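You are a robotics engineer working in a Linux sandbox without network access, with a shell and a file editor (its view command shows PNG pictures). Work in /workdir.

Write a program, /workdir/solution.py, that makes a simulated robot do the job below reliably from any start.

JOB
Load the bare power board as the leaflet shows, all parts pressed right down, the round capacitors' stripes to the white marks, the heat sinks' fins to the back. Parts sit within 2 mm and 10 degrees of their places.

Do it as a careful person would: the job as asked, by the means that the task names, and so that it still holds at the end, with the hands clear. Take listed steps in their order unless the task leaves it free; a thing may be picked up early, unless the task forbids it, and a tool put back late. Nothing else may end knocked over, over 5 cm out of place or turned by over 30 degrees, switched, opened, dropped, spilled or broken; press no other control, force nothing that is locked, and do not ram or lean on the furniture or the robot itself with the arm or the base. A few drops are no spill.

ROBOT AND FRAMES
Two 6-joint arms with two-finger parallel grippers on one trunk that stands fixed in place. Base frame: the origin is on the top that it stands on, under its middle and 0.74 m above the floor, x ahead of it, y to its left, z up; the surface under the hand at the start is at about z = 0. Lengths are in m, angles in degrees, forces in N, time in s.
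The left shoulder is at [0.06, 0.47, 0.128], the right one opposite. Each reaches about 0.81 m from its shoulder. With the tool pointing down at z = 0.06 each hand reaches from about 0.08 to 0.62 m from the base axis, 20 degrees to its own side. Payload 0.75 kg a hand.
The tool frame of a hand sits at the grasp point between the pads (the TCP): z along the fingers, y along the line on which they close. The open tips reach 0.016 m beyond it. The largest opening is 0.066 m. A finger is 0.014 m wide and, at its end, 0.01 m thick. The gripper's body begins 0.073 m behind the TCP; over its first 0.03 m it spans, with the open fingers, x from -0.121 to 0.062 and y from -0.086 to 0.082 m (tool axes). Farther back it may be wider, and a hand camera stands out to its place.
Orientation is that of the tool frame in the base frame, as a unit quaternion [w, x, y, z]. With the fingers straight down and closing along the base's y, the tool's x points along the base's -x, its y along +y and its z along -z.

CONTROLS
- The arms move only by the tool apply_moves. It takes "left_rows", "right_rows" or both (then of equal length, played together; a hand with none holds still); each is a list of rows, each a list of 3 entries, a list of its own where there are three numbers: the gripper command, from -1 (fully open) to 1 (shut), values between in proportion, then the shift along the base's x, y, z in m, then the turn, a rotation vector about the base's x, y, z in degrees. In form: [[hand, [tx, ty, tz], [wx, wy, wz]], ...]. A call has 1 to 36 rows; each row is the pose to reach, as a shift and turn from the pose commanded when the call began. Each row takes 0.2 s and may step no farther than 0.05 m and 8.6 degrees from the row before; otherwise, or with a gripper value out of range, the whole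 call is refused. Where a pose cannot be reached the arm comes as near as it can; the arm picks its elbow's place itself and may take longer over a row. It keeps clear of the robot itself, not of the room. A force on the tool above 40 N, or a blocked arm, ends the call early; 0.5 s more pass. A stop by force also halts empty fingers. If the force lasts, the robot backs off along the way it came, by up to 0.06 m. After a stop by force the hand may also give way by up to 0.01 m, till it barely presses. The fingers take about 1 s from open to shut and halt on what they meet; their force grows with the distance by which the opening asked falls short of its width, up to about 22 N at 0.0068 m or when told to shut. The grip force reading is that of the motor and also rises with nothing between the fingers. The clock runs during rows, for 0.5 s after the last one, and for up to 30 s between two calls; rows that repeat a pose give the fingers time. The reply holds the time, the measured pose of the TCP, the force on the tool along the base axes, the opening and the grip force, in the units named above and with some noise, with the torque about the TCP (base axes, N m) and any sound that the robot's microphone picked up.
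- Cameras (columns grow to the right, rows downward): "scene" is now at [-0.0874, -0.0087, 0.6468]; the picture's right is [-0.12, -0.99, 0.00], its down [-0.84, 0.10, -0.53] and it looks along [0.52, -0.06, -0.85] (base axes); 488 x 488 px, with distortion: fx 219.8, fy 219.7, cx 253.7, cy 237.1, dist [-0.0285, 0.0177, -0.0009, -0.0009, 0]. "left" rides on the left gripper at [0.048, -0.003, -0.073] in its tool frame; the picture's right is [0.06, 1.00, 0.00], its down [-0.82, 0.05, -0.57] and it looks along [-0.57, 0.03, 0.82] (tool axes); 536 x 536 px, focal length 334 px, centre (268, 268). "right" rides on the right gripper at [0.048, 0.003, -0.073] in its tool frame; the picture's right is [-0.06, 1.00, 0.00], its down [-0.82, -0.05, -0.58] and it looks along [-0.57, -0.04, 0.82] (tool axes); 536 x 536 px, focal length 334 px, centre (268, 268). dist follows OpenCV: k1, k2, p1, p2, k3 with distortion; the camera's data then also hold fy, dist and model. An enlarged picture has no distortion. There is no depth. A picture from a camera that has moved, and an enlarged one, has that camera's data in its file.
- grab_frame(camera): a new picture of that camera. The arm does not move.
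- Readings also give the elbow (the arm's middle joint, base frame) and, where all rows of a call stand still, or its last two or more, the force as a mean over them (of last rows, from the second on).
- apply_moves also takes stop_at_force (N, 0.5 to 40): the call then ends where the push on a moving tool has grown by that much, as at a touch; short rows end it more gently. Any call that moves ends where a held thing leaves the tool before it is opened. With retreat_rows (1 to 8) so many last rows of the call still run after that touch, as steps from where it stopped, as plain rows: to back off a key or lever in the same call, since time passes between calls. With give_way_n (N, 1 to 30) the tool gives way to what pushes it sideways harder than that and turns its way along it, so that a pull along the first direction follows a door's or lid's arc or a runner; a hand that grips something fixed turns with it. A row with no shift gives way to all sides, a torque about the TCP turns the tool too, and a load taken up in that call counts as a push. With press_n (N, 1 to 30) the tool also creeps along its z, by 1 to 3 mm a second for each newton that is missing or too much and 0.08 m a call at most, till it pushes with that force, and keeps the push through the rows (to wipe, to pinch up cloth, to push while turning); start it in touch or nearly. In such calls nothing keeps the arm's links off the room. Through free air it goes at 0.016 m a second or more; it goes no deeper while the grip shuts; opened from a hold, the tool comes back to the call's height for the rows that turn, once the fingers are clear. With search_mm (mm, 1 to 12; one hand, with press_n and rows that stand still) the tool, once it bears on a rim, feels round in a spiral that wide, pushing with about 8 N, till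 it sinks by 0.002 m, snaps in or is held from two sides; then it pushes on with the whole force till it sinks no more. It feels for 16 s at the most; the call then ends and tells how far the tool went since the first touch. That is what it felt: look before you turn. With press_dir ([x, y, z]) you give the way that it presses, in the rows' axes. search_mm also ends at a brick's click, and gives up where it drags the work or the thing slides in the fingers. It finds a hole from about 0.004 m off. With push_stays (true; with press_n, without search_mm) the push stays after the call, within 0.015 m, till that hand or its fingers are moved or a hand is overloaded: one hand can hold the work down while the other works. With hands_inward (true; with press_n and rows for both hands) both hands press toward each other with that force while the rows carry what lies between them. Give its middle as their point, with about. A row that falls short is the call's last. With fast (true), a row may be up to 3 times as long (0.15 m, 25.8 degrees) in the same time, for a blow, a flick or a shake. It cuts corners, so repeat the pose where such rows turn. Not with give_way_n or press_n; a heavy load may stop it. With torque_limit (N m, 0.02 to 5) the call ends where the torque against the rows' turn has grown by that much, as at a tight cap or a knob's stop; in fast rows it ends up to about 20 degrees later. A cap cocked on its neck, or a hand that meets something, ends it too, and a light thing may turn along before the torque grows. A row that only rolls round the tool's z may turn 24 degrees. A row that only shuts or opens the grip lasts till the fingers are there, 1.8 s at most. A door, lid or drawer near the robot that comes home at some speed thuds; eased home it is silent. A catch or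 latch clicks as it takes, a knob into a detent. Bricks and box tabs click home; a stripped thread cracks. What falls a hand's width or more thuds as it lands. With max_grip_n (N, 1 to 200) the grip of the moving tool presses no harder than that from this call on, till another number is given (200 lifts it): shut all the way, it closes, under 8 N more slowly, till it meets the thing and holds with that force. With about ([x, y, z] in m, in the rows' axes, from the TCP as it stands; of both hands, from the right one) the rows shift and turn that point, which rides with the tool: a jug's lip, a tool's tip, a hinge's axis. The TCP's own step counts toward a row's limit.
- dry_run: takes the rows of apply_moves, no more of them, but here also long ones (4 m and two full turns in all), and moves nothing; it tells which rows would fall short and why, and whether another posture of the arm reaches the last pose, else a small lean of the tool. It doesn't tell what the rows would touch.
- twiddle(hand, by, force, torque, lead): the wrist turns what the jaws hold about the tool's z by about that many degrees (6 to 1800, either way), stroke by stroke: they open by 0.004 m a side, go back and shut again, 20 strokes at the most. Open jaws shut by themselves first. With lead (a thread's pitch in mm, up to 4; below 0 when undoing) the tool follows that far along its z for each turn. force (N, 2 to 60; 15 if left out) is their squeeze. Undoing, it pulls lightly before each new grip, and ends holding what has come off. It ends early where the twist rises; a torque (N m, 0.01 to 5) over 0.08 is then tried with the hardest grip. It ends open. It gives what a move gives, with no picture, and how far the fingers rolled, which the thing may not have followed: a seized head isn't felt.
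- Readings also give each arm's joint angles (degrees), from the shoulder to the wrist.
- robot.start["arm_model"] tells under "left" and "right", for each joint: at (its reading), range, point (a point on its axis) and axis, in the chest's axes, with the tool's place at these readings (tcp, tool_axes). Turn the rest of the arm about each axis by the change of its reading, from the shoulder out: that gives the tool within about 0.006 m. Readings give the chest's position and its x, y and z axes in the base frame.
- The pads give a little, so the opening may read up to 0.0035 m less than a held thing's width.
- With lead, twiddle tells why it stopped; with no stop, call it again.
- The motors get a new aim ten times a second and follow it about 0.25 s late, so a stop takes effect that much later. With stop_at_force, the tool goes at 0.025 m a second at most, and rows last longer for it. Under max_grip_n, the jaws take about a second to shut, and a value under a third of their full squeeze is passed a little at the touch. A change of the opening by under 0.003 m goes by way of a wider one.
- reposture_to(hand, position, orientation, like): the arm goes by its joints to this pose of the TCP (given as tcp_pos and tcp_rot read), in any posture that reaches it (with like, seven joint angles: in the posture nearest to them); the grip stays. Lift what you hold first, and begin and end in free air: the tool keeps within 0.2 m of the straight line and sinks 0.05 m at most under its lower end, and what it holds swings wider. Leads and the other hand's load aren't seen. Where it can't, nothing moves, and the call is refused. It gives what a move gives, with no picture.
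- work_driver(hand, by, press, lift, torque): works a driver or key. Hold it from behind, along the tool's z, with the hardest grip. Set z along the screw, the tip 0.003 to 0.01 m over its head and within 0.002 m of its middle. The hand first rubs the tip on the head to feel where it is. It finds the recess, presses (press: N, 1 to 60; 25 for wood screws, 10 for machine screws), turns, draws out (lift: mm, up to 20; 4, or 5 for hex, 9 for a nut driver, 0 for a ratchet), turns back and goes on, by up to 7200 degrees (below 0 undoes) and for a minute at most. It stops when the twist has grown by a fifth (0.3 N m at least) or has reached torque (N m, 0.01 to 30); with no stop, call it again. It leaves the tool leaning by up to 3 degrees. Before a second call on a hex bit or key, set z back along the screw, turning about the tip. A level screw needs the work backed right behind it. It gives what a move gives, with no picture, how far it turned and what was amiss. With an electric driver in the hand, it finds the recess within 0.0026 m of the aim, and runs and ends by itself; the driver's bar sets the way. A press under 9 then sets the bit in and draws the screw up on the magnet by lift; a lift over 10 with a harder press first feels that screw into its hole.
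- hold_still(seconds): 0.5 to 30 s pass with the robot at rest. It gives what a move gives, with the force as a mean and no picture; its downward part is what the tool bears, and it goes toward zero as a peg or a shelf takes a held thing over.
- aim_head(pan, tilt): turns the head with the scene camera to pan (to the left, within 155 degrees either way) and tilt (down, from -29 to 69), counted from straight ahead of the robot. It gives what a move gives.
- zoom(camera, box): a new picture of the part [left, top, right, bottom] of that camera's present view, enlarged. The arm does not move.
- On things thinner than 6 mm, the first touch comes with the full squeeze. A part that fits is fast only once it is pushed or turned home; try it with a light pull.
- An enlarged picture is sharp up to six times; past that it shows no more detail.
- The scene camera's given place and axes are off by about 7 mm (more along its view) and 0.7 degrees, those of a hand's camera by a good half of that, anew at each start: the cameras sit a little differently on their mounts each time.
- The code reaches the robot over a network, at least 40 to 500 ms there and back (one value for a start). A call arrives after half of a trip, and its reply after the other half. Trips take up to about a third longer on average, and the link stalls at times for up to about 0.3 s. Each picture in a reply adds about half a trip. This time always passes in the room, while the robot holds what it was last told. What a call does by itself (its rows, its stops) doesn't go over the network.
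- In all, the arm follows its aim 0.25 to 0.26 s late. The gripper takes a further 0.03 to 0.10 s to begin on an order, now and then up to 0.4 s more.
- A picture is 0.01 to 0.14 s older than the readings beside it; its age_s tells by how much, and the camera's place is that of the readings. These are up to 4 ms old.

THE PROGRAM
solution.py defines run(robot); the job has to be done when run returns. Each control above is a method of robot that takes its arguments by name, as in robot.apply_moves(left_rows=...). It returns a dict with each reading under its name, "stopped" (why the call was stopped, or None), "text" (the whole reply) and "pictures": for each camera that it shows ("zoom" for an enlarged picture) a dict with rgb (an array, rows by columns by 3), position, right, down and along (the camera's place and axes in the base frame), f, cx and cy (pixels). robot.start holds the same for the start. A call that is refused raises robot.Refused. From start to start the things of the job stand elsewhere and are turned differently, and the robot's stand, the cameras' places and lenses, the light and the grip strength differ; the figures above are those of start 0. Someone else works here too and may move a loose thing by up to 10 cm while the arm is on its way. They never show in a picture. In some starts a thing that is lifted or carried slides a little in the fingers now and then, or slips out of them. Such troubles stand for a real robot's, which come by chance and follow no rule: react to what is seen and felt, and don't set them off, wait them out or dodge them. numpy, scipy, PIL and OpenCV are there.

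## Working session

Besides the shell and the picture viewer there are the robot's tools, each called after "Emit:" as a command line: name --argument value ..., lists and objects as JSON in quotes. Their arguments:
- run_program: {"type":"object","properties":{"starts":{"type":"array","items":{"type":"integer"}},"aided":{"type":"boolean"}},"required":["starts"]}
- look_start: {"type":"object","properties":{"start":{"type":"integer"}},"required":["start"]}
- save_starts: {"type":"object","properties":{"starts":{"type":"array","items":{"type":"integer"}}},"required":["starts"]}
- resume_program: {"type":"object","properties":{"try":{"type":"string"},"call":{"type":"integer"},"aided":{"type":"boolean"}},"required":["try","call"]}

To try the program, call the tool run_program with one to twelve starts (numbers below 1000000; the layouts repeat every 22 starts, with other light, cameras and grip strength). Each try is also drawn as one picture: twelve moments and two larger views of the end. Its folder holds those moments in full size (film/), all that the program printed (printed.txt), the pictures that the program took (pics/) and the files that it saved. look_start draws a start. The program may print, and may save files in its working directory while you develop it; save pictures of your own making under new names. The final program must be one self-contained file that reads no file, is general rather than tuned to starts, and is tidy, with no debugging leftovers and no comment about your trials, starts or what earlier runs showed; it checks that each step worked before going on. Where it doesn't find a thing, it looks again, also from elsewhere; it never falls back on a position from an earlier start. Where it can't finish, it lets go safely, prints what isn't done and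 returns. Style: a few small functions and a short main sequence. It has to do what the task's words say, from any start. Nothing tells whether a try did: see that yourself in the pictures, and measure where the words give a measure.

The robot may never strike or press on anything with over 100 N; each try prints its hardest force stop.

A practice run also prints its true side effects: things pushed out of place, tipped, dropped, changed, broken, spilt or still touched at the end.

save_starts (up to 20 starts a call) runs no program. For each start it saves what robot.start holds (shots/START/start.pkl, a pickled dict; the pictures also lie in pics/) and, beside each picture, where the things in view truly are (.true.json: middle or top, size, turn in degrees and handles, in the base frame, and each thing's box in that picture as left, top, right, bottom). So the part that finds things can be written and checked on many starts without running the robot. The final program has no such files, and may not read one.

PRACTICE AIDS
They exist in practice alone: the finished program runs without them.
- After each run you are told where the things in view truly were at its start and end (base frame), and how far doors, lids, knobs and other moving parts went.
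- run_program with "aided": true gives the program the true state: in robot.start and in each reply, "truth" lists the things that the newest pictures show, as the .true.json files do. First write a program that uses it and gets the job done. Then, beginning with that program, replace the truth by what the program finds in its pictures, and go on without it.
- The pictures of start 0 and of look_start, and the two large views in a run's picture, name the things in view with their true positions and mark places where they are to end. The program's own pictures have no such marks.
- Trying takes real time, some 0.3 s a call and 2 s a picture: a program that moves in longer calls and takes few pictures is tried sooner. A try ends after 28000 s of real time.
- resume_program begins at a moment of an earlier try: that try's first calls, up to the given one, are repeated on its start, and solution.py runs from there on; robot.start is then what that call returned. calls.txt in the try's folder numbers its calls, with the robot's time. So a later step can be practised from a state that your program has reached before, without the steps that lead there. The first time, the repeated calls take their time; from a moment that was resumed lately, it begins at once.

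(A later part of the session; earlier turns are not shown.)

```bash
cd /workdir; cat src/20_vision.py src/25_board.py
```

```text
# ---------------------------------------------------------------- fitting shapes to pictures

HUES = {"yellow": (50, 10, 0.45), "orange": (20, 9, 0.55), "copper": (22, 12, 0.4), "red": (2, 9, 0.47),
        "brown": (12, 14, 0.27), "blue": (224, 16, 0.3), "teal": (177, 14, 0.42), "green": (135, 20, 0.36),
        "foam": (352, 24, 0.15), "board": (32, 9, 0.5)}
UNEVEN = ("ceramic", "copper", "hollow", "metal", "pin")


def soft(x):
    return 0.5 + 0.5 * np.tanh(x)


def sample(image, pixels):
    """Values of an image at an array of (column, row) positions."""
    flat = pixels.astype(np.float32).reshape(len(pixels), -1, 2)
    return cv2.remap(image, flat, None, cv2.INTER_LINEAR).reshape(pixels.shape[:-1] + image.shape[2:])


def likeness(hsv, colour):
    """How well pixels agree with a named colour, from 0 to 1."""
    hue, saturation, value = np.moveaxis(hsv, -1, 0)
    if colour in HUES:
        middle, spread, least = HUES[colour]
        off = (hue - middle + 180) % 360 - 180
        return np.exp(-0.5 * (off / spread) ** 4) * soft((saturation - least) / 0.08)
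    grey = soft((0.33 - saturation * np.minimum(1, value / 0.2)) / 0.06)
    if colour == "black":
        return grey * soft((0.42 - value) / 0.1)
    if colour == "white":
        return grey * soft((value - 0.27) / 0.07)
    return grey if colour in ("ceramic", "metal") else np.ones_like(hue)


def colour_gain(hsv, colour):
    """Evidence per mm2: a bright colour speaks for a shape, a grey can only speak against it."""
    return 0.1 * (likeness(hsv, colour) - (0.45 if colour in HUES else 1))


class View:
    """A picture with its camera's pose and the convex things known to block its sight."""

    def __init__(self, rgb, focal, centre, camera, screens=()):
        self.rgb, self.focal, self.centre = rgb, focal, np.array(centre)
        self.camera, self.screens = camera, list(screens)

    @property
    def eye(self):
        return self.camera[:3, 3]

    def moved(self, T):
        return View(self.rgb, self.focal, self.centre, T @ self.camera, [s.at(T) for s in self.screens])

    def project(self, points):
        local = (points - self.eye) @ self.camera[:3, :3]
        return self.centre + self.focal * local[..., :2] / np.maximum(local[..., 2:], 1e-3)

    def rays(self, pixels):
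        flat = (np.asarray(pixels, float) - self.centre) / self.focal
        return unit(np.insert(flat, 2, 1, axis=-1) @ self.camera[:3, :3].T)

    def on_level(self, pixels, height):
        rays = self.rays(pixels)
        return self.eye + rays * (height - self.eye[2]) / np.minimum(rays[..., 2:], -1e-3)

    def shows(self, points, margin=3):
        pixels = self.project(points)
        inside = ((pixels > margin) & (pixels < len(self.rgb) - 1 - margin)).all(-1)
        return inside & ~blocked(points, self.eye, self.screens) if self.screens else inside

    def flattened(self, image, frame, step, half):
        """An image of this view laid on the frame's x-y plane: a square of 2 half + 1 pixels about its origin."""
        lens = np.array([[self.focal, 0, self.centre[0]], [0, self.focal, self.centre[1]], [0, 0, 1]])
        grid = np.array([[step, 0, -step * half], [0, step, -step * half], [0, 0, 0], [0, 0, 1]])
        return cv2.warpPerspective(image, lens @ (inv(self.camera) @ frame @ grid)[:3], (2 * half + 1,) * 2,
                                   flags=cv2.INTER_LINEAR | cv2.WARP_INVERSE_MAP, borderMode=cv2.BORDER_REPLICATE)

    @property
    @lru_cache(maxsize=4)
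    def hsv(self):
        return cv2.cvtColor(cv2.GaussianBlur(self.rgb.astype(np.float32) / 255, (0, 0), 1), cv2.COLOR_RGB2HSV)

    @property
    @lru_cache(maxsize=4)
    def slopes(self):
        """Column and row derivatives of log colour, scaled so that a step reads as its height."""
        log = cv2.GaussianBlur(np.log(self.rgb.astype(np.float32) + 25), (0, 0), 1.1)
        return [cv2.Sobel(log, -1, *order, scale=0.25) for order in ((1, 0), (0, 1))]

    @property
    @lru_cache(maxsize=4)
    def paleness(self):
        return cv2.GaussianBlur(np.log(self.rgb[..., 2].astype(np.float32) + 25), (0, 0), 0.7)

    def contrast(self, pixels, normals):
        """Strength of the edges that run across the normals."""
        dx, dy = (sample(s, pixels) for s in self.slopes)
        nx, ny = normals[..., :1].astype(np.float32), normals[..., 1:].astype(np.float32)
        across, along = dx * nx + dy * ny, dx * ny - dy * nx
        return np.sqrt(np.maximum(np.einsum("...c,...c", across, across) - 3 * np.einsum("...c,...c", along, along), 0))


def support(contrast):
    return contrast ** 2 / (contrast ** 2 + 0.06 ** 2)


def probe(view, points, tangents, reach, steps=10):
    """Pixels on short lines across the given edges, the lines' directions in the picture and in space."""
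    pixels = view.project(points)
    along = unit(view.project(points + 0.1 * tangents) - pixels)
    normals = along[:, ::-1] * (-1, 1)
    scale = view.focal / ((points - view.eye) @ view.camera[:3, 2])
    offsets = np.linspace(-reach, reach, 2 * steps + 1)
    lines = pixels[:, None] + normals[:, None] * (scale[:, None] * offsets)[..., None]
    flat = (pixels - view.centre) / view.focal
    ways = np.c_[normals, -(normals * flat).sum(1)] @ view.camera[:3, :3].T
    return lines, normals, ways


def best_peak(profiles, reach, quality):
    """Offset and merit of the best peak of each profile, the nearer ones being preferred."""
    offsets = np.linspace(-reach, reach, profiles.shape[1])
    left, middle, right = profiles[:, :-2], profiles[:, 1:-1], profiles[:, 2:]
    merit = quality(middle) * ((middle >= left) & (middle > right)) * np.exp(-2 * (offsets[1:-1] / reach) ** 2)
    row, k = np.arange(len(profiles)), merit.argmax(1)
    bend = np.minimum((left - 2 * middle + right)[row, k], -1e-6)
    fine = np.clip(0.5 * (left - right)[row, k] / bend, -0.5, 0.5)
    return offsets[k + 1] + fine * (offsets[1] - offsets[0]), merit[row, k]


def solve_step(jacobian, offsets, weights, scale, stiffness, pull):
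    """A robust Gauss-Newton step; the prior has the given stiffness and wants the step `pull`."""
    x = np.zeros(jacobian.shape[1])
    for _ in range(3):
        w = weights / (1 + ((offsets - jacobian @ x) / scale) ** 2)
        x = np.linalg.solve(jacobian.T @ (jacobian * w[:, None]) + stiffness,
                            jacobian.T @ (w * offsets) + stiffness @ pull)
    return x


def shown_edges(shape, T, view):
    points, tangents, weights = shape.edges_from(apply(inv(T), view.eye))
    keep = view.shows(apply(T, points))
    return points[keep], tangents[keep], weights[keep]


def trust(degrees, mm, axes=np.eye(3)):
    """The stiffness of a prior pose that may be off by so much about and along each of the axes."""
    axes = np.kron(np.eye(2), axes)
    return axes * 0.4 / np.r_[np.ones(3) * degrees * DEG, np.ones(3) * mm] ** 2 @ axes.T


def refine(shape, T, views, reaches=(2.5, 2, 1.5, 1, 0.7, 0.5), stiffness=trust(20, 4.5)):
    """Moves a pose until the shape's edges lie on those in the views."""
    start = T
    for count, reach in enumerate(reaches):
        if count % 2 == 0:
            edges = [shown_edges(shape, T, view) for view in views]
        middle, rows = apply(T, shape.middle), []
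        for view, (points, tangents, weights) in zip(views, edges):
            if len(points):
                points = apply(T, points)
                lines, normals, ways = probe(view, points, tangents @ T[:3, :3].T, reach)
                offsets, merit = best_peak(shape.signal(view, lines, normals), reach,
                                           lambda c: support(c) * (0.6 + 0.4 * np.tanh(c / 0.4)))
                rows.append(np.c_[cross(points - middle, ways), ways, offsets, merit * weights])
        if not rows:
            break
        rows = np.concatenate(rows)
        pull = np.r_[rotvec(start @ inv(T)), apply(start, shape.middle) - middle]
        x = solve_step(rows[:, :6], rows[:, 6], rows[:, 7], reach / 2.5, stiffness, pull)
        T = shift(x[3:]) @ turn(x[:3], middle) @ T
    return T


def edge_merit(shape, T, view, reach=0.55):
    """The shape's edge points that should show in a view, their weights and how clearly they do."""
    points, tangents, weights = shown_edges(shape, T, view)
    if not len(points):
        return points, weights, weights
    lines, normals, _ = probe(view, apply(T, points), tangents @ T[:3, :3].T, reach, 5)
    return points, weights, best_peak(shape.signal(view, lines, normals), reach, support)[1]


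def face_evidence(shape, T, view, edges):
    """Faces should have their colours, and the plain ones no edges but the shape's own."""
    points, areas, colours = shape.faces_from(apply(inv(T), view.eye))
    points = apply(T, points)
    areas, pixels = areas * view.shows(points), view.project(points)
    column, row = pixels.round().astype(int).clip(0, len(view.rgb) - 1).T
    apart = cdist(pixels, view.project(apply(T, edges))).min(1) * norm(T[:3, 3] - view.eye) / view.focal
    busy = (apart > 1.2) * support(norm(np.c_[view.slopes[0][row, column], view.slopes[1][row, column]], axis=1) / 1.5)
    return sum(areas[colours == k] @ (colour_gain(view.hsv[row, column], c) - 0.5 * busy * (c not in UNEVEN))[colours == k]
               for k, c in enumerate(shape.colours))


def judge(shape, T, views):
    """The evidence that the shape has this pose, and the share of its edges that are seen."""
    score, found, total = 0.0, 0.0, 1e-6
    for view in views:
        points, weights, merit = edge_merit(shape, T, view)
        if len(points):
            score += weights @ (merit - 0.35) + face_evidence(shape, T, view, points)
            found, total = found + weights @ merit, total + weights.sum()
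    return score, found / total


@lru_cache(maxsize=None)
def templates(shape):
    """Sparse outlines and colours of a shape from all sides, for the coarse search."""
    def spread(weights, count):
        return np.searchsorted(np.cumsum(weights), (np.arange(count) + 0.5) / count * weights.sum())

    result = []
    for sight in directions(200):
        R, eye = facing(sight).T, shape.middle - 200 * sight
        points, tangents, weights = shape.edges_from(eye)
        spots, areas, colours = shape.faces_from(eye)
        i, j = spread(weights, 56), spread(areas, 20)
        local = (np.r_[points[i], spots[j]] - shape.middle) @ R.T
        flat = (local[:, 0] + 1j * local[:, 1]) / (1 + local[:, 2] / 200)
        heading = tangents[i] @ R.T
        result.append((R, flat, np.arctan2(heading[:, 0], -heading[:, 1]), colours[j], weights.sum(), areas.sum()))
    return [np.array(column) for column in zip(*result)]


def evidence_maps(shape, view, frame, size):
    """Edge evidence in 12 directions, then colour evidence, on a 1 mm grid in the frame's x-y plane."""
    flat = View(view.flattened(view.rgb, frame, 0.2, 5 * size + 2), 1, (0, 0), frame)
    dx, dy = flat.slopes
    xx, yy, xy = (dx * dx).sum(-1), (dy * dy).sum(-1), (dx * dy).sum(-1)
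    strength = support(np.sqrt(np.hypot(xx - yy, 2 * xy)) / 1.5)
    heading = np.arctan2(2 * xy, xx - yy)
    maps = []
    for angle in np.arange(12) * np.pi / 6:
        match = cv2.blur(strength * np.exp(4 * (np.cos(heading - angle) - 1)), (2, 2))
        near = cv2.dilate(match, np.ones((5, 5)))[2::5, 2::5]
        maps.append(0.5 * near + 0.5 * cv2.dilate(near, cv2.getStructuringElement(cv2.MORPH_CROSS, (3, 3))))
    maps += [colour_gain(flat.hsv[2::5, 2::5], colour) * 5 + 0.5 for colour in shape.colours]
    return (np.array(maps).clip(0, 1) * 255).astype(np.uint8)


def guesses(shape, view, place, slack, count):
    """The likeliest rough poses of a shape whose middle appears within slack of a place."""
    frame = pose(facing(unit(place - view.eye)), place)
    size = int(shape.radius * 1.1 + slack + 2)
    maps = evidence_maps(shape, view, frame, size)
    windows = np.lib.stride_tricks.sliding_window_view(maps, (2 * slack + 1,) * 2, axis=(1, 2))
    rotations, flat, heading, colours, length, area = templates(shape)
    found = []
    for angle in np.arange(30) * np.pi / 15:
        at = flat * np.exp(1j * angle) + (size - slack) * (1 + 1j)
        layer = np.c_[np.round((heading + angle) / np.pi * 12).astype(int) % 12, colours + 12]
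        values = windows[layer, at.imag.round().astype(int), at.real.round().astype(int)].reshape(*at.shape, -1)
        edge = values[:, :56].sum(1, dtype=np.uint16) / np.float32(56 * 255)
        tint = values[:, 56:].sum(1, dtype=np.uint16) / np.float32(20 * 255)
        score = (edge - 0.42) * length[:, None] + (tint - 0.5) / 5 * area[:, None]
        for k in np.argsort(-score.max(1))[:12]:
            row, column = divmod(score[k].argmax(), 2 * slack + 1)
            T = frame @ pose(spin(2, angle) @ rotations[k], (column - slack, row - slack, 0)) @ shift(-shape.middle)
            found.append((score[k].max(), T))
    return distinct(shape, found, count, 20 * DEG, 4)


def distinct(shape, scored, count, angle, distance):
    """The best poses of (score, pose) pairs, without near copies."""
    chosen = []
    for _, T in sorted(scored, key=lambda pair: -pair[0]):
        if not any(np.sum(T[:3, :3] * (U @ twin)[:3, :3]) > 1 + 2 * np.cos(angle)
                   and norm(apply(T, shape.middle) - apply(U, shape.middle)) < distance
                   for U in chosen for twin in twins(shape)):
            chosen.append(T)
            if len(chosen) == count:
                break
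    return chosen


@lru_cache(maxsize=None)
def twins(shape):
    """The turns that leave a shape looking the same."""
    if shape is SHAPES["fuse"]:
        return [turn(a * X) @ turn(b * Z) for a in np.arange(12) * np.pi / 6 for b in (0, np.pi)]
    one_way = ("heat sink", "output capacitor", "reservoir capacitor")
    return [np.eye(4)] + [turn(np.pi * Z)] * all(shape is not SHAPES[name] for name in one_way)


@lru_cache(maxsize=None)
def lookalikes(shape):
    """The turns that leave a shape's body in about the same space."""
    if shape in (SHAPES["output capacitor"], SHAPES["reservoir capacitor"]):
        turns = [spin(0, a) @ spin(2, b) for a in (0, np.pi) for b in np.arange(12) * np.pi / 6]
    else:
        turns = [R for R in Rotation.create_group("O").as_matrix() if abs(abs(R) @ shape.half - shape.half).max() < 3.6]
    return distinct(shape, [(0, pose(R, shape.middle - R @ shape.middle)) for R in turns], 24, 0.1, 1)


Fit = namedtuple("Fit", "score share pose")


def score_of(fit):
    return fit.score


def convincing(fit, name):
    return fit.score > 10 and fit.share > 0.55 if name == "fuse" else fit.score > 20 and fit.share > 0.45


def best_fit(shape, starts, views, **options):
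    poses = [refine(shape, T, views, **options) for T in starts]
    return max((Fit(*judge(shape, T, views), T) for T in poses), key=score_of)


def best_way_round(shape, fit, views):
    """Tries a fitted shape the other ways round in which it fills about the same space."""
    starts = [fit.pose @ other for other in lookalikes(shape)]
    return max(fit, best_fit(shape, starts, views, reaches=(1.5, 1.5, 1.2, 1, 1, 0.7, 0.7, 0.5)), key=score_of)


def laid_flat(shape, T):
    """The nearest pose in which one of the shape's axes is upright."""
    k = abs(T[2, :3]).argmax()
    axis = T[:3, k] * np.sign(T[2, k])
    return turn(unit(cross(axis, Z)) * np.arccos(min(axis[2], 1)), apply(T, shape.middle)) @ T


def spot_fit(shape, views, place, slack, count, starts=()):
    """The best of so many tries at fitting a shape near a place."""
    rough = guesses(shape, views[-1], place, slack, count)
    flat = distinct(shape, [(-k, laid_flat(shape, T)) for k, T in enumerate(rough)], count // 2, 8 * DEG, 2)
    return best_fit(shape, [*starts, *rough, *flat], views)


def locate(shape, views, place, slack, starts=()):
    """The pose of a shape that lies near a place, whichever way up it is."""
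    return best_way_round(shape, spot_fit(shape, views, place, slack, 12, starts), views)
# ---------------------------------------------------------------- the board

BOARD_TOP = 37.5
Slot = namedtuple("Slot", "name x y z", defaults=[0.0])
SLOTS = [Slot("fuse", -58, -69, 5.5), Slot("fuse cover", -58, -69),
         Slot("output header", 98, -69), Slot("mains header", -106, -69),
         Slot("bridge rectifier", -100, 64), Slot("relay", 2, -30),
         Slot("mains capacitor", -48, -30), Slot("mains capacitor", -2, -69),
         Slot("ring choke", 52, -30), Slot("line choke", -98, -30),
         Slot("output capacitor", 60, 17), Slot("output capacitor", 100, 17), Slot("output capacitor", 100, -30),
         Slot("standby transformer", 45, -69), Slot("main transformer", 6, 17),
         Slot("heat sink", -37, 64), Slot("heat sink", 38, 64),
         Slot("reservoir capacitor", -100, 17), Slot("reservoir capacitor", -52, 17)]
CANS = ("output capacitor", "reservoir capacitor")
RAILS = [box(x, (-95, 95), (-38, 5)) for x in ((-140, -122), (118, 136))]
HOLDER = [box((-146, 143), (-99, 99), (-38, -26)), box((-124, 120), (-90, 90), (-38, 0)), *RAILS]
CLIPS = [box((x - 3, x + 3), (-74, -64), (0, 10)) for x in (-70.3, -45.7)]


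class Print:
    """The white outlines on the board, in the board's frame: x to its right, y to its back."""
    middle = np.zeros(3)

    def __init__(self):
        rows = []
        for slot in SLOTS[2:]:
            shape = SHAPES[slot.name]
            centre, (a, b) = np.r_[shape.middle[:2] + slot[1:3], 0], shape.half[:2] + 0.7
            if slot.name in CANS:
                angles = np.arange(85 * DEG, 275 * DEG, 2 / a)
                rows += [np.r_[centre + a * R[:, 0], R[:, 1]] for R in spin(2, angles)]
            else:
                for along, across, length, offset in ((X, Y, a, b), (Y, X, b, a)):
                    rows += [np.r_[centre + t * along + side * offset * across, along]
                             for side in (-1, 1) for t in np.linspace(2 - length, length - 2, int(length))]
        self.points, self.tangents = np.hsplit(np.array(rows), 2)

    def edges_from(self, eye):
        return self.points, self.tangents, np.full(len(self.points), 2.0)

    @staticmethod
    def signal(view, lines, normals):
        """How much paler each pixel is than both its sides."""
        side = normals[:, None] * max(2.0, view.focal / (view.eye[2] - BOARD_TOP) * 0.9)
        flanks = np.maximum(sample(view.paleness, lines + side), sample(view.paleness, lines - side))
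        return np.maximum(sample(view.paleness, lines) - flanks, 0)


PRINT = Print()


def fit_print(T, view, reaches, stiffness):
    T = refine(PRINT, T, [view], reaches, stiffness)
    _, weights, merit = edge_merit(PRINT, T, view, 0.8)
    return Fit(weights @ (merit - 0.3), weights @ merit / (weights.sum() + 1), T)


def search_print(view, centre, span, headings):
    """The board's pose, sought within a span about a centre and at the given headings."""
    frame = shift((*centre[:2], BOARD_TOP))
    flat = cv2.morphologyEx(view.flattened(view.paleness, frame, 0.5, 2 * span + 300), cv2.MORPH_TOPHAT, np.ones((7, 7)))
    hsv = view.flattened(view.hsv, frame, 2, span // 2 + 75)
    lines = cv2.resize(support(flat / 3), hsv.shape[:2], interpolation=cv2.INTER_AREA)
    lines *= cv2.blur(likeness(hsv, "board"), (7, 7)) + 0.1
    lines = cv2.GaussianBlur(lines, (0, 0), 1) - cv2.GaussianBlur(lines, (0, 0), 4)
    peaks = []
    for heading, scale in product(headings, (0.93, 1, 1.07)):
        template = np.zeros((150, 150), np.float32)
        column, row, _ = (PRINT.points @ spin(2, heading).T * scale / 2 + 75).round().astype(int).clip(0, 149).T
        np.add.at(template, (row, column), 1)
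        _, score, _, place = cv2.minMaxLoc(cv2.matchTemplate(lines, template, cv2.TM_CCORR))
        middle = np.r_[centre[:2] + 2 * np.array(place) - span, BOARD_TOP]
        peaks.append((score, pose(spin(2, heading), view.eye + (middle - view.eye) / scale)))
    fits = [fit_print(T, view, (8, 8, 6, 5, 4, 3, 2, 1.5, 1, 1), trust(36, 20))
            for _, T in sorted(peaks, key=lambda peak: -peak[0])[:4]]
    return max(fits, key=score_of)
```

```bash
cd /workdir; cat src/30_arm.py src/35_rig.py
```

```text
# ---------------------------------------------------------------- one arm

SHOULDERS = {"left": (60, 470, 128.35), "right": (60, -470, 128.35)}
UPPER_ARM, FOREARM, HAND = np.array([59.55, 0, 300]), 300.0, 200.0
LOWEST = np.array([-165, -95, 10, -165, 14, -165]) * DEG
HIGHEST = np.array([165, 66, 170, 165, 121, 165]) * DEG
GIVE = np.array([0.14, 0.13, 0.13, 1.0, 0.9, 1.0]) * DEG / 1000
FRICTION = np.array([0.08, 0.78, 0.38, 0.18, 0.18, 0.15]) * DEG
TIP, PAD, WIDEST = np.array([3.4, 0, 16]), np.array([3.4, 0, 12.5]), 66.0


def chain(q):
    """The poses of upper arm, forearm and tool, from the shoulder."""
    waist = spin(2, q[..., 0])
    upper = waist @ spin(1, q[..., 1])
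    fore = waist @ spin(1, q[..., 1] + q[..., 2] - np.pi / 2)
    tool = fore @ spin(0, q[..., 3]) @ spin(1, q[..., 4]) @ spin(0, q[..., 5]) @ spin(1, np.pi / 2)
    elbow = upper @ UPPER_ARM
    return pose(upper), pose(fore, elbow), pose(tool, elbow + FOREARM * fore[..., 0] + HAND * tool[..., 2])


def angles_for(T):
    """Joint angles for tool poses given from the shoulder."""
    wrist, upper = T[..., :3, 3] - HAND * T[..., :3, 2], norm(UPPER_ARM)
    reach, crook = norm(wrist, axis=-1), np.arctan2(UPPER_ARM[0], UPPER_ARM[2])
    waist = np.arctan2(wrist[..., 1], wrist[..., 0])
    raised = np.arccos(np.clip((upper ** 2 + reach ** 2 - FOREARM ** 2) / (2 * upper * reach), -1, 1))
    shoulder = np.arccos(wrist[..., 2] / reach) - raised - crook
    elbow = np.arccos(np.clip((reach ** 2 - upper ** 2 - FOREARM ** 2) / (2 * upper * FOREARM), -1, 1)) + crook
    fore = spin(2, waist) @ spin(1, shoulder + elbow - np.pi / 2)
    N = np.swapaxes(fore, -1, -2) @ T[..., :3, :3] @ spin(1, -np.pi / 2)
    return np.stack([waist, shoulder, elbow, np.arctan2(N[..., 1, 0], -N[..., 2, 0]),
                     np.arccos(np.clip(N[..., 0, 0], -1, 1)), np.arctan2(N[..., 0, 1], N[..., 0, 2])], -1)


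def leeway(q):
    """How far joint angles are from their limits; the elbow keeps clear of the stretched arm."""
    return np.minimum(q - LOWEST - [0, 0, 22 * DEG, 0, 0, 0], HIGHEST - q).min(-1)


def give(q, push=np.zeros(3)):
    """How far the joints' aims must lead them to bear the arm's weight and a push of the tool (N)."""
    def energy(angles):
        _, fore, tool = chain(angles)
        weights = 8.8 * fore[..., 2, 3] + 3.7 * apply(fore, FOREARM * X)[..., 2]
        return weights + 9.3 * apply(tool, (-15, 0, -125))[..., 2] + tool[..., :3, 3] @ push

    return GIVE * (energy(q[..., None, :] + 1e-5 * np.eye(6)) - energy(q[..., None, :])) / 1e-5


def finger_ring(side, width, depth):
    """The corners of a finger's cross-section at a distance from its tip."""
    inner, outer = width / 2 + 0.1 * depth, width / 2 + 1.7 + 0.48 * min(depth, 70)
    back, front = -5.4 - 0.356 * min(depth, 70), 5.4 + 0.287 * min(depth, 70)
    return TIP + [(x, side * y, -depth) for x, y in ((back, inner), (front, inner), (front, outer), (back, outer))]


@lru_cache(maxsize=None)
def fingers(width):
    return [Solid(np.concatenate([finger_ring(side, width, d) for d in (0, 70, 89)])) for side in (-1, 1)]


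PALM = [box((-22, 22), (-86, 86), (-103, -73)), box((-40, 40), (-40, 40), (-225, -100)),
        box((20, 72), (-18, 18), (-110, -64)), box((-122, -20), (-32, 32), (-158, -86))]
PALM_POINTS = np.concatenate([
    list(product(*[np.linspace(a, b, int((b - a) / 55) + 2) for a, b in zip(s.corners.min(0), s.corners.max(0))]))
    for s in PALM])
LIMBS = [box((-40, 75), (-45, 45), (0, 330)), box((-35, 300), (-35, 35), (-35, 35))]
LIMB_POINTS = [np.array(list(product((-40, 75), (-45, 45), np.linspace(130, 330, 5)))),
               np.array(list(product(np.linspace(-35, 300, 8), (-35, 35), (-35, 35))))]


@lru_cache(maxsize=None)
def hand_points(width):
    """Points on the outside of a hand with this opening, closest together at the finger tips."""
    rings = np.array([finger_ring(1, width, d) for d in (0, 3, 6, 10, 14, 19, 25, 33, 43, 56, 72)])
    finger = np.concatenate([rings.reshape(-1, 3), (rings[::2, 0] + rings[::2, 1]) / 2, (rings[:, 2] + rings[:, 3]) / 2])
    return np.concatenate([finger * (1, -1, 1), finger, PALM_POINTS])


def hand_solids(width):
    return fingers(width) + PALM


def camera_pose(picture):
    axes = Rotation.from_matrix(np.stack([picture[k] for k in ("right", "down", "along")], 1))
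    return pose(axes.as_matrix(), 1000 * picture["position"])


class Arm:
    """What is known of an arm: its readings, its commanded pose, its errors and what it holds."""

    def __init__(self, name, start):
        self.name, self.shoulder = name, shift(SHOULDERS[name])
        self.read(start)
        picture = start["pictures"][name]
        self.focal, self.pixels = picture["f"], len(picture["rgb"])
        self.given_mount = inv(self.nominal(self.q)) @ camera_pose(picture)
        self.set_errors(np.zeros(18))
        self.guess_aim()
        self.opening, self.load = WIDEST, None

    def read(self, reply):
        angles = np.delete(reply[f"{self.name}_joint angles"], 2) * DEG
        T = self.nominal(angles * (-1, 1, 1, -1, 1, -1) if self.name == "left" else angles)
        T[:3, 3] = 1000 * np.array(reply[f"{self.name}_tcp_pos"])
        self.q = self.nominal_angles(T)
        self.width = 1000 * reply[f"{self.name}_gripper_width"]
        self.force = np.array(reply[f"{self.name}_contact_force"])

    def set_errors(self, errors):
        """Six joint offsets, then small moves of the camera's mount and of the arm's foot."""
        self.errors, self.offsets = errors, errors[:6]
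        self.mount = self.given_mount @ nudge(errors[6:12])
        self.foot = self.shoulder @ nudge(errors[12:])

    def nominal(self, q):
        return self.shoulder @ chain(q)[2]

    def nominal_angles(self, T):
        return angles_for(inv(self.shoulder) @ T)

    def tool(self, q=None):
        """Where the tool truly is at these joint readings."""
        return self.foot @ chain((self.q if q is None else q) + self.offsets)[2]

    def solve(self, T):
        return angles_for(inv(self.foot) @ T) - self.offsets

    @property
    def gap(self):
        return round(self.width if self.load else self.opening)

    def points(self, q):
        """Points on the outside of the arm and its load."""
        upper, fore, tool = (self.foot @ T for T in chain(q + self.offsets))
        load = [apply(tool @ self.load.pose, self.load.shape.hull.corners)] if self.load else []
        return np.concatenate([apply(upper, LIMB_POINTS[0]), apply(fore, LIMB_POINTS[1]),
                               apply(tool, hand_points(self.gap)), *load], -2)

    def solids(self, q=None, with_load=True):
        upper, fore, tool = (self.foot @ T for T in chain((self.q if q is None else q) + self.offsets))
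        load = [self.load.shape.hull.at(tool @ self.load.pose)] if self.load and with_load else []
        return [LIMBS[0].at(upper), LIMBS[1].at(fore), *[s.at(tool) for s in hand_solids(self.gap)], *load]

    def aims_along(self, path, push=np.zeros(3)):
        """Joint aims that lead the joints along a path, against weight and friction."""
        lags, lag = [], np.zeros(6)
        for step in np.diff(path, axis=0, prepend=[self.q]):
            lag = np.where(abs(step) > 0.03 * DEG, np.sign(step) * FRICTION, lag)
            lags.append(lag)
        return path + give(path, push) + lags

    def guess_aim(self):
        """For when the robot has set the commanded pose itself."""
        self.aim, self.checks = self.nominal(self.q + give(self.q)), np.zeros(6)

    def check_aim(self, start, goal):
        """Betters the guess of the commanded pose from where a free move has ended."""
        moved = abs(goal - start) > 1.5 * DEG
        self.checks = np.minimum(self.checks + moved, 6)
        self.aim = self.nominal(self.nominal_angles(self.aim) + moved * (self.q - goal) / np.maximum(self.checks, 1))
# ---------------------------------------------------------------- moving and looking

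def octagon(middle, radius, height):
    corners = spin(2, (np.arange(8) + 0.5) * np.pi / 4)[:, :, 0] * radius / np.cos(np.pi / 8)
    return Solid(np.r_[corners, corners + height * Z] + (*middle[:2], 0))


FIXTURES = [box((-2000, 2000), (-2000, 2000), (-500, 0)), octagon((0, 0), 60, 70),
            box((-120, 30), (-30, 30), (0, 900)),
            *[octagon(foot, *size) for foot in SHOULDERS.values() for size in ((102, 20), (60, 165))]]
DOWNWARD, NEVER = spin(1, np.pi), 1e6


def spaced(arm, waypoints):
    """Joint angles along waypoints in equal steps of about one row each."""
    corners = np.array([arm.q, *waypoints])
    fine = np.concatenate([np.linspace(a, b, 25) for a, b in zip(corners, corners[1:])])
    T = arm.nominal(fine)
    steps = np.maximum(norm(np.diff(T[:, :3, 3], axis=0), axis=1) / 40, norm(rotvec(T[1:] @ inv(T[:-1])), axis=1) / (7 * DEG))
    return fine, np.r_[0, np.cumsum(np.maximum(steps, abs(np.diff(fine, axis=0)).max(1) / (12 * DEG)))]


def eased(count):
    """Shares of a way at each row, starting and ending gently."""
    speeds = np.minimum(1, np.minimum(np.arange(1, count + 1), np.arange(count, 0, -1)) / 2.5)
    return np.cumsum(speeds) / speeds.sum()


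class Rig:
    """The robot's two arms and cameras."""

    def __init__(self, robot):
        self.robot = robot
        self.arms = [Arm(name, robot.start) for name in SHOULDERS]
        self.heard = ""

    def other(self, arm):
        return self.arms[arm is self.arms[0]]

    def send(self, poses, **options):
        """One call that plays commanded poses; tells why it was stopped, if it was."""
        rows = {f"{arm.name}_rows": [[1 - 2 * arm.opening / WIDEST, ((T[:3, 3] - arm.aim[:3, 3]) / 1000).tolist(),
                                      (rotvec(T @ inv(arm.aim)) / DEG).tolist()] for T in Ts]
                for arm, Ts in poses.items()}
        reply = self.robot.apply_moves(**rows, **options)
        self.heard += reply["text"]
        for arm in self.arms:
            arm.read(reply)
        for arm, Ts in poses.items():
            arm.aim = Ts[-1]
            if reply["stopped"] or "press_n" in options:
                arm.guess_aim()
        return reply["stopped"]

    def play(self, poses, **options):
        """Plays commanded poses, with more rows put in where a step is too long."""
        tracks = [np.array([arm.aim, *Ts]) for arm, Ts in poses.items()]
        rows = []
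        for a, b in zip(np.stack(tracks, 1), np.stack(tracks, 1)[1:]):
            spins, shifts = rotvec(b @ inv(a)), (b - a)[:, :3, 3]
            count = int(max(norm(spins, axis=1).max() / (8.5 * DEG), norm(shifts, axis=1).max() / 49)) + 1
            rows += [pose(Rotation.from_rotvec(spins * t).as_matrix() @ a[:, :3, :3], a[:, :3, 3] + shifts * t)
                     for t in np.arange(1, count + 1) / count]
        for chunk in np.array_split(np.array(rows), (len(rows) + 35) // 36):
            stopped = self.send(dict(zip(poses, np.swapaxes(chunk, 0, 1))), **options)
            if stopped:
                raise Trouble(f"a move was stopped ({stopped})")

    def follow(self, routes, slow=1.0):
        """Leads arms through their joint waypoints together."""
        ways = {arm: spaced(arm, waypoints) for arm, waypoints in routes.items()}
        shares = eased(int(slow * max(length[-1] for _, length in ways.values()) + 2.5))
        poses, starts = {}, {arm: arm.q for arm in routes}
        for arm, (fine, length) in ways.items():
            path = np.stack([np.interp(shares * length[-1], length, column) for column in fine.T], 1)
            poses[arm] = arm.nominal(arm.aims_along(path))
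        self.play(poses)
        for arm, waypoints in routes.items():
            if norm(arm.tool()[:3, 3] - arm.tool(waypoints[-1])[:3, 3]) > 25:
                raise Trouble(f"the {arm.name} arm did not arrive")
            arm.check_aim(([starts[arm]] + waypoints)[-2], waypoints[-1])

    def step(self, arm, T, push=np.zeros(3), pace=12.0):
        """A short straight move of the tool; joints that are nearly there are left alone."""
        here = arm.tool()
        spin_by, shift_by = rotvec(T @ inv(here)), (T - here)[:3, 3]
        count = int(max(norm(shift_by) / pace, norm(spin_by) / (4 * DEG))) + 1
        path = arm.solve(np.array([shift(shift_by * t) @ turn(spin_by * t, here[:3, 3]) @ here for t in eased(count)]))
        if leeway(path).min() < -8 * DEG:
            raise Trouble(f"a step is out of the {arm.name} arm's reach")
        path = np.where(abs(path - arm.q).max(0) > 0.08 * DEG, path, arm.q)
        self.play({arm: arm.nominal(arm.aims_along(path, push))})

    def settle(self, arm, T, within=1.0, tries=4):
        """Steps until the finger tips are within a distance (one, or one for each axis) of their place."""
        for _ in range(tries):
            if norm((apply(arm.tool(), TIP) - apply(T, TIP)) / within) < 1:
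                break
            self.step(arm, T)

    def grip(self, arm, opening, rows=1):
        """Sets the opening, with the arm aimed where it is so that it does not creep on."""
        arm.opening = float(np.clip(opening, 0, WIDEST))
        self.play({arm: [arm.nominal(arm.q + give(arm.q))] * rows})

    def look(self, arm, at=None, span=70.0):
        """A picture of the arm's camera; about a point, it is enlarged to show a span of mm."""
        if at is None:
            picture = self.robot.grab_frame(camera=arm.name)["pictures"][arm.name]
            given = camera_pose(picture)
        else:
            size, local = arm.pixels, apply(inv(arm.tool() @ arm.mount), at)
            half = np.clip(arm.focal * span / local[2], size / 6, size - 2) / 2
            centre = np.clip(arm.focal * local[:2] / local[2] + size / 2, half, size - half)
            picture = self.robot.zoom(camera=arm.name, box=np.r_[centre - half, centre + half].tolist())
            picture = picture["pictures"]["zoom"]
            given = camera_pose(picture)
        arm.q = arm.nominal_angles(given @ inv(arm.given_mount))
        screens = [s.at(arm.tool()) for s in fingers(round(arm.width))] + self.other(arm).solids(with_load=False)
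        return View(picture["rgb"], picture["f"], (picture["cx"] - 0.5, picture["cy"] - 0.5),
                    arm.tool() @ arm.mount, screens)


def free_along(arm, waypoints, solids, margin):
    """Whether the way keeps its margin, or as much of it as its two ends have."""
    fine, length = spaced(arm, waypoints)
    at = np.linspace(0, length[-1], int(length[-1] * 2.5) + 3)
    path = np.stack([np.interp(at, length, column) for column in fine.T], 1)
    room = clearance(arm.points(path), solids, margin + 1).min(1)
    needed = np.minimum(margin, np.minimum(room[0] + 4 * at, room[-1] + 4 * at[::-1]) - 1)
    return (room >= needed).all()


def route(arm, goal, solids, margin=18):
    """Joint waypoints to a goal, by way of raised or drawn-in poses if the direct way is not free."""
    def detours(q):
        T = arm.tool(q)
        back = -T[:3, 2]
        moves = [60 * Z, 50 * back, 130 * Z, 60 * back + 80 * Z, 200 * Z]
        options = [arm.solve(shift(move) @ T) for move in moves]
        options += [q + np.array([0, -a, b, 0, 0, 0]) * DEG for a, b in ((12, 0), (25, 5), (40, 30))]
        return [[]] + [[v] for v in options if leeway(v) > -5 * DEG and abs(v - q).max() < 60 * DEG]

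    middle = [[], [np.r_[(arm.q[0] + goal[0]) / 2, -25 * DEG, 90 * DEG, (arm.q[3:] + goal[3:]) / 2]]]
    ways = [a + m + b + [goal] for m in middle for a in detours(arm.q) for b in detours(goal)]
    ways.sort(key=lambda way: norm(np.diff([arm.q, *way], axis=0) * (3, 3, 2, 1, 1, 1), axis=1).sum())
    for way in ways:
        if free_along(arm, way, solids, margin):
            return way
    return None


def effort(arm, q):
    """About how many seconds the way to these joint angles takes."""
    return norm((q - arm.q) * (2.2, 2.2, 1.5, 1.3, 1.3, 1.3), axis=-1)


def strain(q):
    """The cost of a posture near the joints' limits or with the forearm rolled far."""
    room = leeway(q)
    return np.where(room > 0, 2 * np.exp(-abs(room) / (5 * DEG)) + 0.3 * q[..., 3] ** 2 + 0.05 * q[..., 5] ** 2, NEVER)


def viewpoints(arm, target, distances, sights, solids, margin=15):
    """Free joint angles from which the camera sees a target above its fingers, and their lines of sight."""
    cameras = np.array([pose(facing(sight), target - distance * sight) for distance in distances for sight in sights])
    rolls = pose(spin(2, np.arange(12) * np.pi / 6) @ spin(0, -8 * DEG))
    cameras = (cameras[:, None] @ rolls).reshape(-1, 4, 4)
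    q = arm.solve(cameras @ inv(arm.mount))
    good = np.flatnonzero(leeway(q) > 0)
    good = good[clearance(arm.points(q[good]), solids, margin + 1).min(1, initial=99) > margin]
    return q[good], unit(target - cameras[good, :3, 3])


def downward_sights(steepest, count=200):
    return np.array([-Z] + [s for s in directions(count) if -s[2] > np.cos(steepest * DEG)])


def travel(rig, goals, solids):
    """Brings arms to joint angles by free ways: together if they stay apart, else one after the other."""
    ways = {arm: route(arm, q, solids + rig.other(arm).solids()) for arm, q in goals.items()}
    if None not in ways.values() and (len(ways) == 1 or stay_apart(ways)):
        return rig.follow(ways)
    for arm in sorted(goals, key=lambda arm: ways[arm] is None):
        way = route(arm, goals[arm], solids + rig.other(arm).solids())
        if way is None:
            raise Unreachable(f"no free way for the {arm.name} arm")
        rig.follow({arm: way})


def stay_apart(ways):
    paths = []
    for arm, waypoints in ways.items():
        fine, length = spaced(arm, waypoints)
        paths.append(fine[np.searchsorted(length, np.linspace(0, length[-1], 20)).clip(0, len(fine) - 1)])
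    first, second = ways
    return all(clearance(first.points(a), second.solids(b)).min() > 15 for a, b in zip(*paths))


def resting(arm):
    side = np.sign(arm.shoulder[1, 3])
    return arm.solve(pose(spin(2, -side * 20 * DEG) @ DOWNWARD, (290, side * 420, 210)))


def park(rig, arm, solids):
    if effort(arm, resting(arm)) > 0.3:
        travel(rig, {arm: resting(arm)}, solids)


def bring(rig, arm, q, solids):
    """Brings an arm to joint angles; the other one withdraws if it is near the way there."""
    other, goals = rig.other(arm), {arm: q}
    if clearance(arm.points(np.linspace(arm.q, q, 6)), other.solids(), 60).min() < 50:
        goals[other] = resting(other)
    travel(rig, goals, solids)


def visit(rig, arm, target, distances, sights, solids):
    """Brings a camera to the handiest of the given viewpoints."""
    options, _ = viewpoints(arm, target, distances, sights, solids)
    if not len(options):
        raise Unreachable("no viewpoint is in reach")
    arm.opening = WIDEST
    bring(rig, arm, options[(effort(arm, options) + strain(options)).argmin()], solids)
```

```bash
cd /workdir; cat src/40_calibrate.py src/42_bench.py src/45_survey.py
```

```text
# ---------------------------------------------------------------- calibrating on the board's print

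ERROR_SPREAD = np.r_[np.array([0.7, 0.7, 0.7, 3, 3, 3, 0.4, 0.4, 0.4]) * DEG, 4, 4, 4,
                     np.array([0.3, 0.3, 0.05]) * DEG, 5, 5, 4]
Sighting = namedtuple("Sighting", "arm q points rays")


def board_pose(x, y, heading):
    return pose(spin(2, heading), (x, y, BOARD_TOP))


def heading_of(T):
    return np.arctan2(T[1, 0], T[0, 0])


def sighting(arm, view, fit):
    points, _, merit = edge_merit(PRINT, fit.pose, view, 0.8)
    points = points[merit > 0.5]
    points = points[::len(points) // 16 + 1]
    return Sighting(arm, arm.q, points, unit(apply(inv(view.camera) @ fit.pose, points)))


def fit_errors(arms, sightings, board):
    """Sets the arms' errors to agree with the sightings; gives the board's pose and each one's misfit."""
    def misfits(x):
        for arm, errors in zip(arms, x[3:].reshape(2, -1)):
            arm.set_errors(errors * ERROR_SPREAD)
        T = board_pose(x[0], x[1], x[2] / 100)
        return [(unit(apply(inv(s.arm.tool(s.q) @ s.arm.mount) @ T, s.points)) - s.rays) / 0.003 for s in sightings]

    start = np.r_[board[:2, 3], 100 * heading_of(board), *[arm.errors / ERROR_SPREAD for arm in arms]]
    x = least_squares(lambda x: np.r_[np.concatenate(misfits(x)).ravel(), x[3:]], start, method="lm").x
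    return board_pose(x[0], x[1], x[2] / 100), [norm(m, axis=1).mean() for m in misfits(x)]


def varied(candidates, taken, count, start):
    """Joint angles that differ most from each other, in a short order."""
    weights, chosen = np.array([2, 2, 2, 1.3, 1.6, 0.6]), []
    for _ in range(count):
        chosen.append(candidates[cdist(candidates * weights, (taken + chosen) * weights).min(1).argmax()])
    tours = np.array([[start, *order] for order in permutations(chosen)])
    return list(tours[norm(np.diff(tours, axis=1), axis=2).sum(1).argmin(), 1:])


def find_board(rig, solids):
    """The board's rough pose, from overhead views of one hand or else the other."""
    for arm, y in zip(rig.arms * 2, (60, -60, 220, -220)):
        park(rig, rig.other(arm), solids)
        visit(rig, arm, np.array([340, y, 0]), (340, 300), downward_sights(20), solids)
        fit = search_print(rig.look(arm), np.array([340, y]), 220, np.arange(90) * 4 * DEG)
        if fit.score > 150 and fit.share > 0.5:
            return board_pose(*fit.pose[:2, 3], heading_of(fit.pose))
    raise Trouble("the board was not found")


def calibrate(rig):
    """Learns both arms' errors from varied views of the board; gives the board's pose."""
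    solids = FIXTURES + [LOW_THINGS.at(shift(25 * Z)), *[LEAFLET.at(shift((290, y, 40))) for y in (-230, 230)]]
    board, sightings = find_board(rig, solids), []
    for arm in rig.arms:
        other = rig.other(arm)
        park(rig, other, solids)
        around = solids + other.solids()
        spots = [apply(board, (x, 0, 0)) for x in (-50, 50)]
        options = np.concatenate([viewpoints(arm, spot, (170, 240), downward_sights(42), around, 25)[0] for spot in spots])
        options = options[(abs(options[:, 3]) < 75 * DEG) & (abs(options[:, 5]) < 110 * DEG)]
        for q in varied(options, [options.mean(0)], 7, arm.q):
            travel(rig, {arm: q}, solids)
            view = rig.look(arm)
            fit = search_print(view, board[:2, 3], 44, heading_of(board) + np.arange(-9, 10, 3) * DEG)
            if fit.score > 150 and fit.share > 0.55:
                sightings.append(sighting(arm, view, fit))
                board, misfits = fit_errors(rig.arms, sightings, board)
    note("calibrated", np.array(misfits), board, *[a.errors / ERROR_SPREAD for a in rig.arms])
    if min(sum(s.arm is arm for s in sightings) for arm in rig.arms) < 5 or max(misfits) > 2.5:
        raise Trouble("the views of the board disagree")
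    return board
# ---------------------------------------------------------------- where everything is

MAT_TOP, FOAM_TOP = 7.0, 15.0
MAT = box((-160, 160), (-450, 450), (-9, MAT_TOP))
FOAMS = [box((-125, 125), (y - 120, y + 120), (0, FOAM_TOP)) for y in (-300, 300)]
LEAFLET = Solid(np.array([(x, y, z) for y in (-212, 212) for x, z in ((176, 0), (312, 268), (330, 0))], float))
LOW_THINGS = box((60, 900), (-900, 900), (0, 50))


class Part:
    """A part with its pose (in the room, or in the tool's frame while it is held) and the evidence for it."""

    def __init__(self, name, T, score=99.0):
        self.name, self.shape, self.pose, self.score = name, SHAPES[name], T, score

    @property
    def middle(self):
        return apply(self.pose, self.shape.middle)

    @property
    def solid(self):
        return self.shape.hull.at(self.pose)


def hovering(part, solids):
    """How far a part seems to float over the solids; pins that stick in the foam do not count."""
    gaps = clearance(apply(part.pose, part.shape.corners), solids)
    stuck = part.pose[2, 2] > 0.99 and gaps.min() < -2.5
    return gaps[part.shape.corners[:, 2] >= (0 if stuck else -PIN)].min()


class Bench:
    """The board, the furniture round it, the loose parts that are known and the slots that are filled."""

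    def __init__(self, board):
        self.board, self.loose, self.filled, self.mistakes = board, [], [], []
        self.furnish(board[:2, 3], 16)

    def furnish(self, middle, leaflet_shift):
        self.mat = shift((*middle, 0))
        self.foams = [foam.at(self.mat) for foam in FOAMS]
        self.leaflet = LEAFLET.at(self.mat @ shift(leaflet_shift * Y))

    def seat(self, slot):
        return self.board @ shift(slot[1:])

    @property
    def holder(self):
        return [s.at(self.board) for s in HOLDER]

    @property
    def furniture(self):
        return FIXTURES + self.foams + [MAT.at(self.mat), self.leaflet] + self.holder

    @property
    def seated(self):
        return [Part(slot.name, self.seat(slot)) for slot in self.filled]

    def solids(self, *without):
        parts = [part for part in self.loose if part not in without] + self.seated
        return self.furniture + [s.at(self.board) for s in CLIPS] + [part.solid for part in parts]

    @property
    def no_go(self):
        """What the arms keep clear of on their ways, unknown low things included."""
        return self.solids() + [LOW_THINGS]
# ---------------------------------------------------------------- finding the loose parts

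GROUND = 12.0
MAP_STEP, MAP_HALF = 1.5, 180


def standing_out(flat):
    """How much each pixel differs from what runs on for longer than any part in some direction."""
    log = (np.log(cv2.medianBlur(flat, 3) + np.float32(25)) * 100 - 320).clip(0, 255).astype(np.uint8)
    opened, closed = np.zeros_like(log), np.full_like(log, 255)
    for angle in np.arange(16) * np.pi / 16:
        end = np.round(25 * spin(2, angle)[:2, 0]).astype(int)
        line = cv2.line(np.zeros((51, 51), np.uint8), tuple(25 - end), tuple(25 + end), 1)
        opened = np.maximum(opened, cv2.morphologyEx(log, cv2.MORPH_OPEN, line))
        closed = np.minimum(closed, cv2.morphologyEx(log, cv2.MORPH_CLOSE, line))
    return np.maximum(log - opened.astype(np.float32), closed - log.astype(np.float32)).max(-1) / 100


def grid(centre, step, half, height):
    ticks = np.arange(-half, half + 1) * step
    return np.stack([*np.meshgrid(ticks + centre[0], ticks + centre[1]), np.full((len(ticks),) * 2, height)], -1)


def spots_in(view, centre, hues):
    """Places about a centre where something small stands out and has the given hues, the clearest first."""
    def flat(image):
        return view.flattened(image, shift((*centre[:2], GROUND)), MAP_STEP, MAP_HALF)

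    marks = soft((standing_out(flat(view.rgb)) - 0.2) / 0.08)
    for hue in hues:
        marks *= 2.5 * flat(likeness(view.hsv, hue))
    marks = cv2.GaussianBlur(marks, (0, 0), 4)
    peaks = (marks == cv2.dilate(marks, np.ones((13, 13)))) & (marks > 0.2)
    return grid(centre, MAP_STEP, MAP_HALF, GROUND)[peaks][np.argsort(-marks[peaks])]


def nearest_arm(rig, point):
    return min(rig.arms, key=lambda arm: norm(point - arm.shoulder[:3, 3]))


def measure_furniture(rig, bench):
    """Finds the mat by its two pink foams, and the leaflet by the pictures in its bottom row."""
    centre, match = bench.board[:3, 3], 0
    for side in (-1, 1):
        target = centre + side * 300 * Y
        arm = nearest_arm(rig, target)
        visit(rig, arm, target, (330, 290), downward_sights(25), bench.no_go)
        view, points = rig.look(arm), grid(target, 1, 220, FOAM_TOP)
        pink = likeness(sample(view.hsv, view.project(points)), "foam") - 0.4
        shown = np.array([view.shows(row) for row in points])
        match = match + cv2.blur(pink * shown, (250, 240))[130:-130, 130:-130]
    middle = centre[:2] + cv2.minMaxLoc(match)[3] - 90
    arm = nearest_arm(rig, centre - 60 * Y)
    sights = [s for s in downward_sights(50) if s[0] > 0.4]
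    visit(rig, arm, np.r_[middle + (190, -40), 40], (300, 260), sights, bench.no_go)
    view = rig.look(arm)
    points = np.array([(178 + 0.45 * up, y, 0.89 * up) for y in range(-240, 140) for up in range(25, 70, 5)]) + (*middle, 0)
    saturation = sample(view.hsv, view.project(points))[:, 1]
    shown = view.shows(points)
    profile = ((saturation - saturation[shown].mean()) * shown).reshape(380, -1).sum(1)
    pictures = np.repeat((-1.5, 0, 1, 0, -1.5, 0, 1), (31, 7, 94, 7, 54, 9, 95))
    bench.furnish(middle, np.correlate(profile, pictures).argmax() - 35)
    note("furniture", middle, np.correlate(profile, pictures).argmax() - 35)


def hues_of(name):
    return set(SHAPES[name].colours) & set(HUES)


def identify(view, spot, names):
    """The likeliest of the named parts at a spot; the grey ones are tried if no coloured one is plain."""
    hsv = view.flattened(view.hsv, pose(facing(unit(spot - view.eye)), spot), 1, 22)
    coloured = [name for name in names for hue in hues_of(name) if 15 < likeness(hsv, hue).sum() < 1300]
    fits = {name: spot_fit(SHAPES[name], [view], spot, 14, 8) for name in coloured}
    if not any(fit.score > 30 and fit.share > 0.6 for fit in fits.values()):
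        fits |= {name: spot_fit(SHAPES[name], [view], spot, 14, 8) for name in names if not hues_of(name)}
    if not fits:
        return None
    name = max(fits, key=lambda name: fits[name].score)
    fit = best_way_round(SHAPES[name], fits[name], [view])
    note("spot", Part(name, fit.pose), fit, [view])
    return Part(name, fit.pose, fit.score) if fit.score > 5 and fit.share > 0.42 else None


def in_full_view(view, points, margin):
    """Whether a view shows the points with their surroundings, and from near enough."""
    around = [view.shows(points + margin * move) for move in (0 * Z, X, -X, Y, -Y)]
    return np.all(around, 0) & (norm(points - view.eye, axis=1) < 430)


class Search:
    """A look over the bench for parts of some names: on and about the mat, or farther and on the board too."""

    def __init__(self, rig, bench, names, wide, hues=frozenset()):
        self.rig, self.bench, self.names, self.wide, self.hues = rig, bench, names, wide, hues
        self.tried = []

    def possible(self, points):
        """Whether parts could lie at these points."""
        bench, margin = self.bench, 190 if self.wide else 85
        free = clearance(points + 20 * Z, [*FIXTURES, bench.leaflet] + ([] if self.wide else bench.holder)) > 4
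        return free & (abs(points - bench.mat[:3, 3])[:, :2] < MAT.corners.max(0)[:2] + margin).all(1)

    def new_spots(self, view, centre):
        """Spots that have not been looked into and that nothing known accounts for."""
        bench = self.bench
        for spot in spots_in(view, centre, self.hues):
            raised = view.on_level(view.project(spot), BOARD_TOP + 7)
            on_board = (abs(apply(inv(bench.board), raised)[:2]) < (125, 90)).all()
            known = [s.at(bench.board) for s in CLIPS] if on_board else bench.holder
            known += [part.solid for part in bench.loose + bench.seated
                      if part.score > 30 and self.hues <= hues_of(part.name)]
            spot = raised if on_board else spot
            if (self.wide or not on_board) and all(norm(spot - other) > 14 for other in self.tried) \
                    and self.possible(spot[None])[0] and in_full_view(view, spot[None], 25)[0] \
                    and not blocked(spot[None] - 2 * Z, view.eye, known, -2.5)[0]:
                self.tried.append(spot)
                yield spot

    def look_into(self, arm, spot):
        """Records the part at a spot, slid along the line of sight until it rests on something."""
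        bench, view = self.bench, self.rig.look(arm, spot, 90)
        part = identify(view, spot, self.names)
        if part and sum(norm(part.middle - place) < 15 for place in bench.mistakes) < 2:
            for _ in range(3):
                gap = np.clip(hovering(part, bench.furniture), -6, 6)
                part.pose = shift(unit(part.middle - view.eye) * gap) @ part.pose
            same = [other for other in bench.loose if other.name == part.name and norm(part.middle - other.middle) < 14]
            bench.loose = [other for other in bench.loose if other not in same]
            bench.loose.append(max([part, *same], key=score_of))
            return part.score > 30 and not same
        return False

    def run(self, near, enough):
        """Goes outward from a place until so many new parts are plain or all has been seen."""
        rig, bench = self.rig, self.bench
        unseen = grid(bench.mat[:2, 3], 35, 19, GROUND).reshape(-1, 3)
        unseen = unseen[self.possible(unseen) & (unseen[:, 0] > 20)]
        unseen[clearance(unseen, bench.holder) < 3, 2] = BOARD_TOP + 12
        while len(unseen):
            unseen = unseen[np.argsort(norm(unseen - near, axis=1))]
            centre = unseen[norm(unseen - unseen[0], axis=1) < 130].mean(0)
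            arm = nearest_arm(rig, centre)
            try:
                visit(rig, arm, centre, (310, 250), downward_sights(35), bench.no_go)
            except Unreachable:
                unseen = unseen[norm(unseen - unseen[0], axis=1) > 60]
                continue
            view = rig.look(arm)
            view.screens += [bench.leaflet, *FIXTURES[1:]]
            note("overview", centre, len(unseen))
            for spot in self.new_spots(view, centre):
                enough -= self.look_into(arm, spot)
                if not enough:
                    return
            unseen = unseen[~in_full_view(view, unseen, 38) & (norm(unseen - unseen[0], axis=1) > 40)]
```

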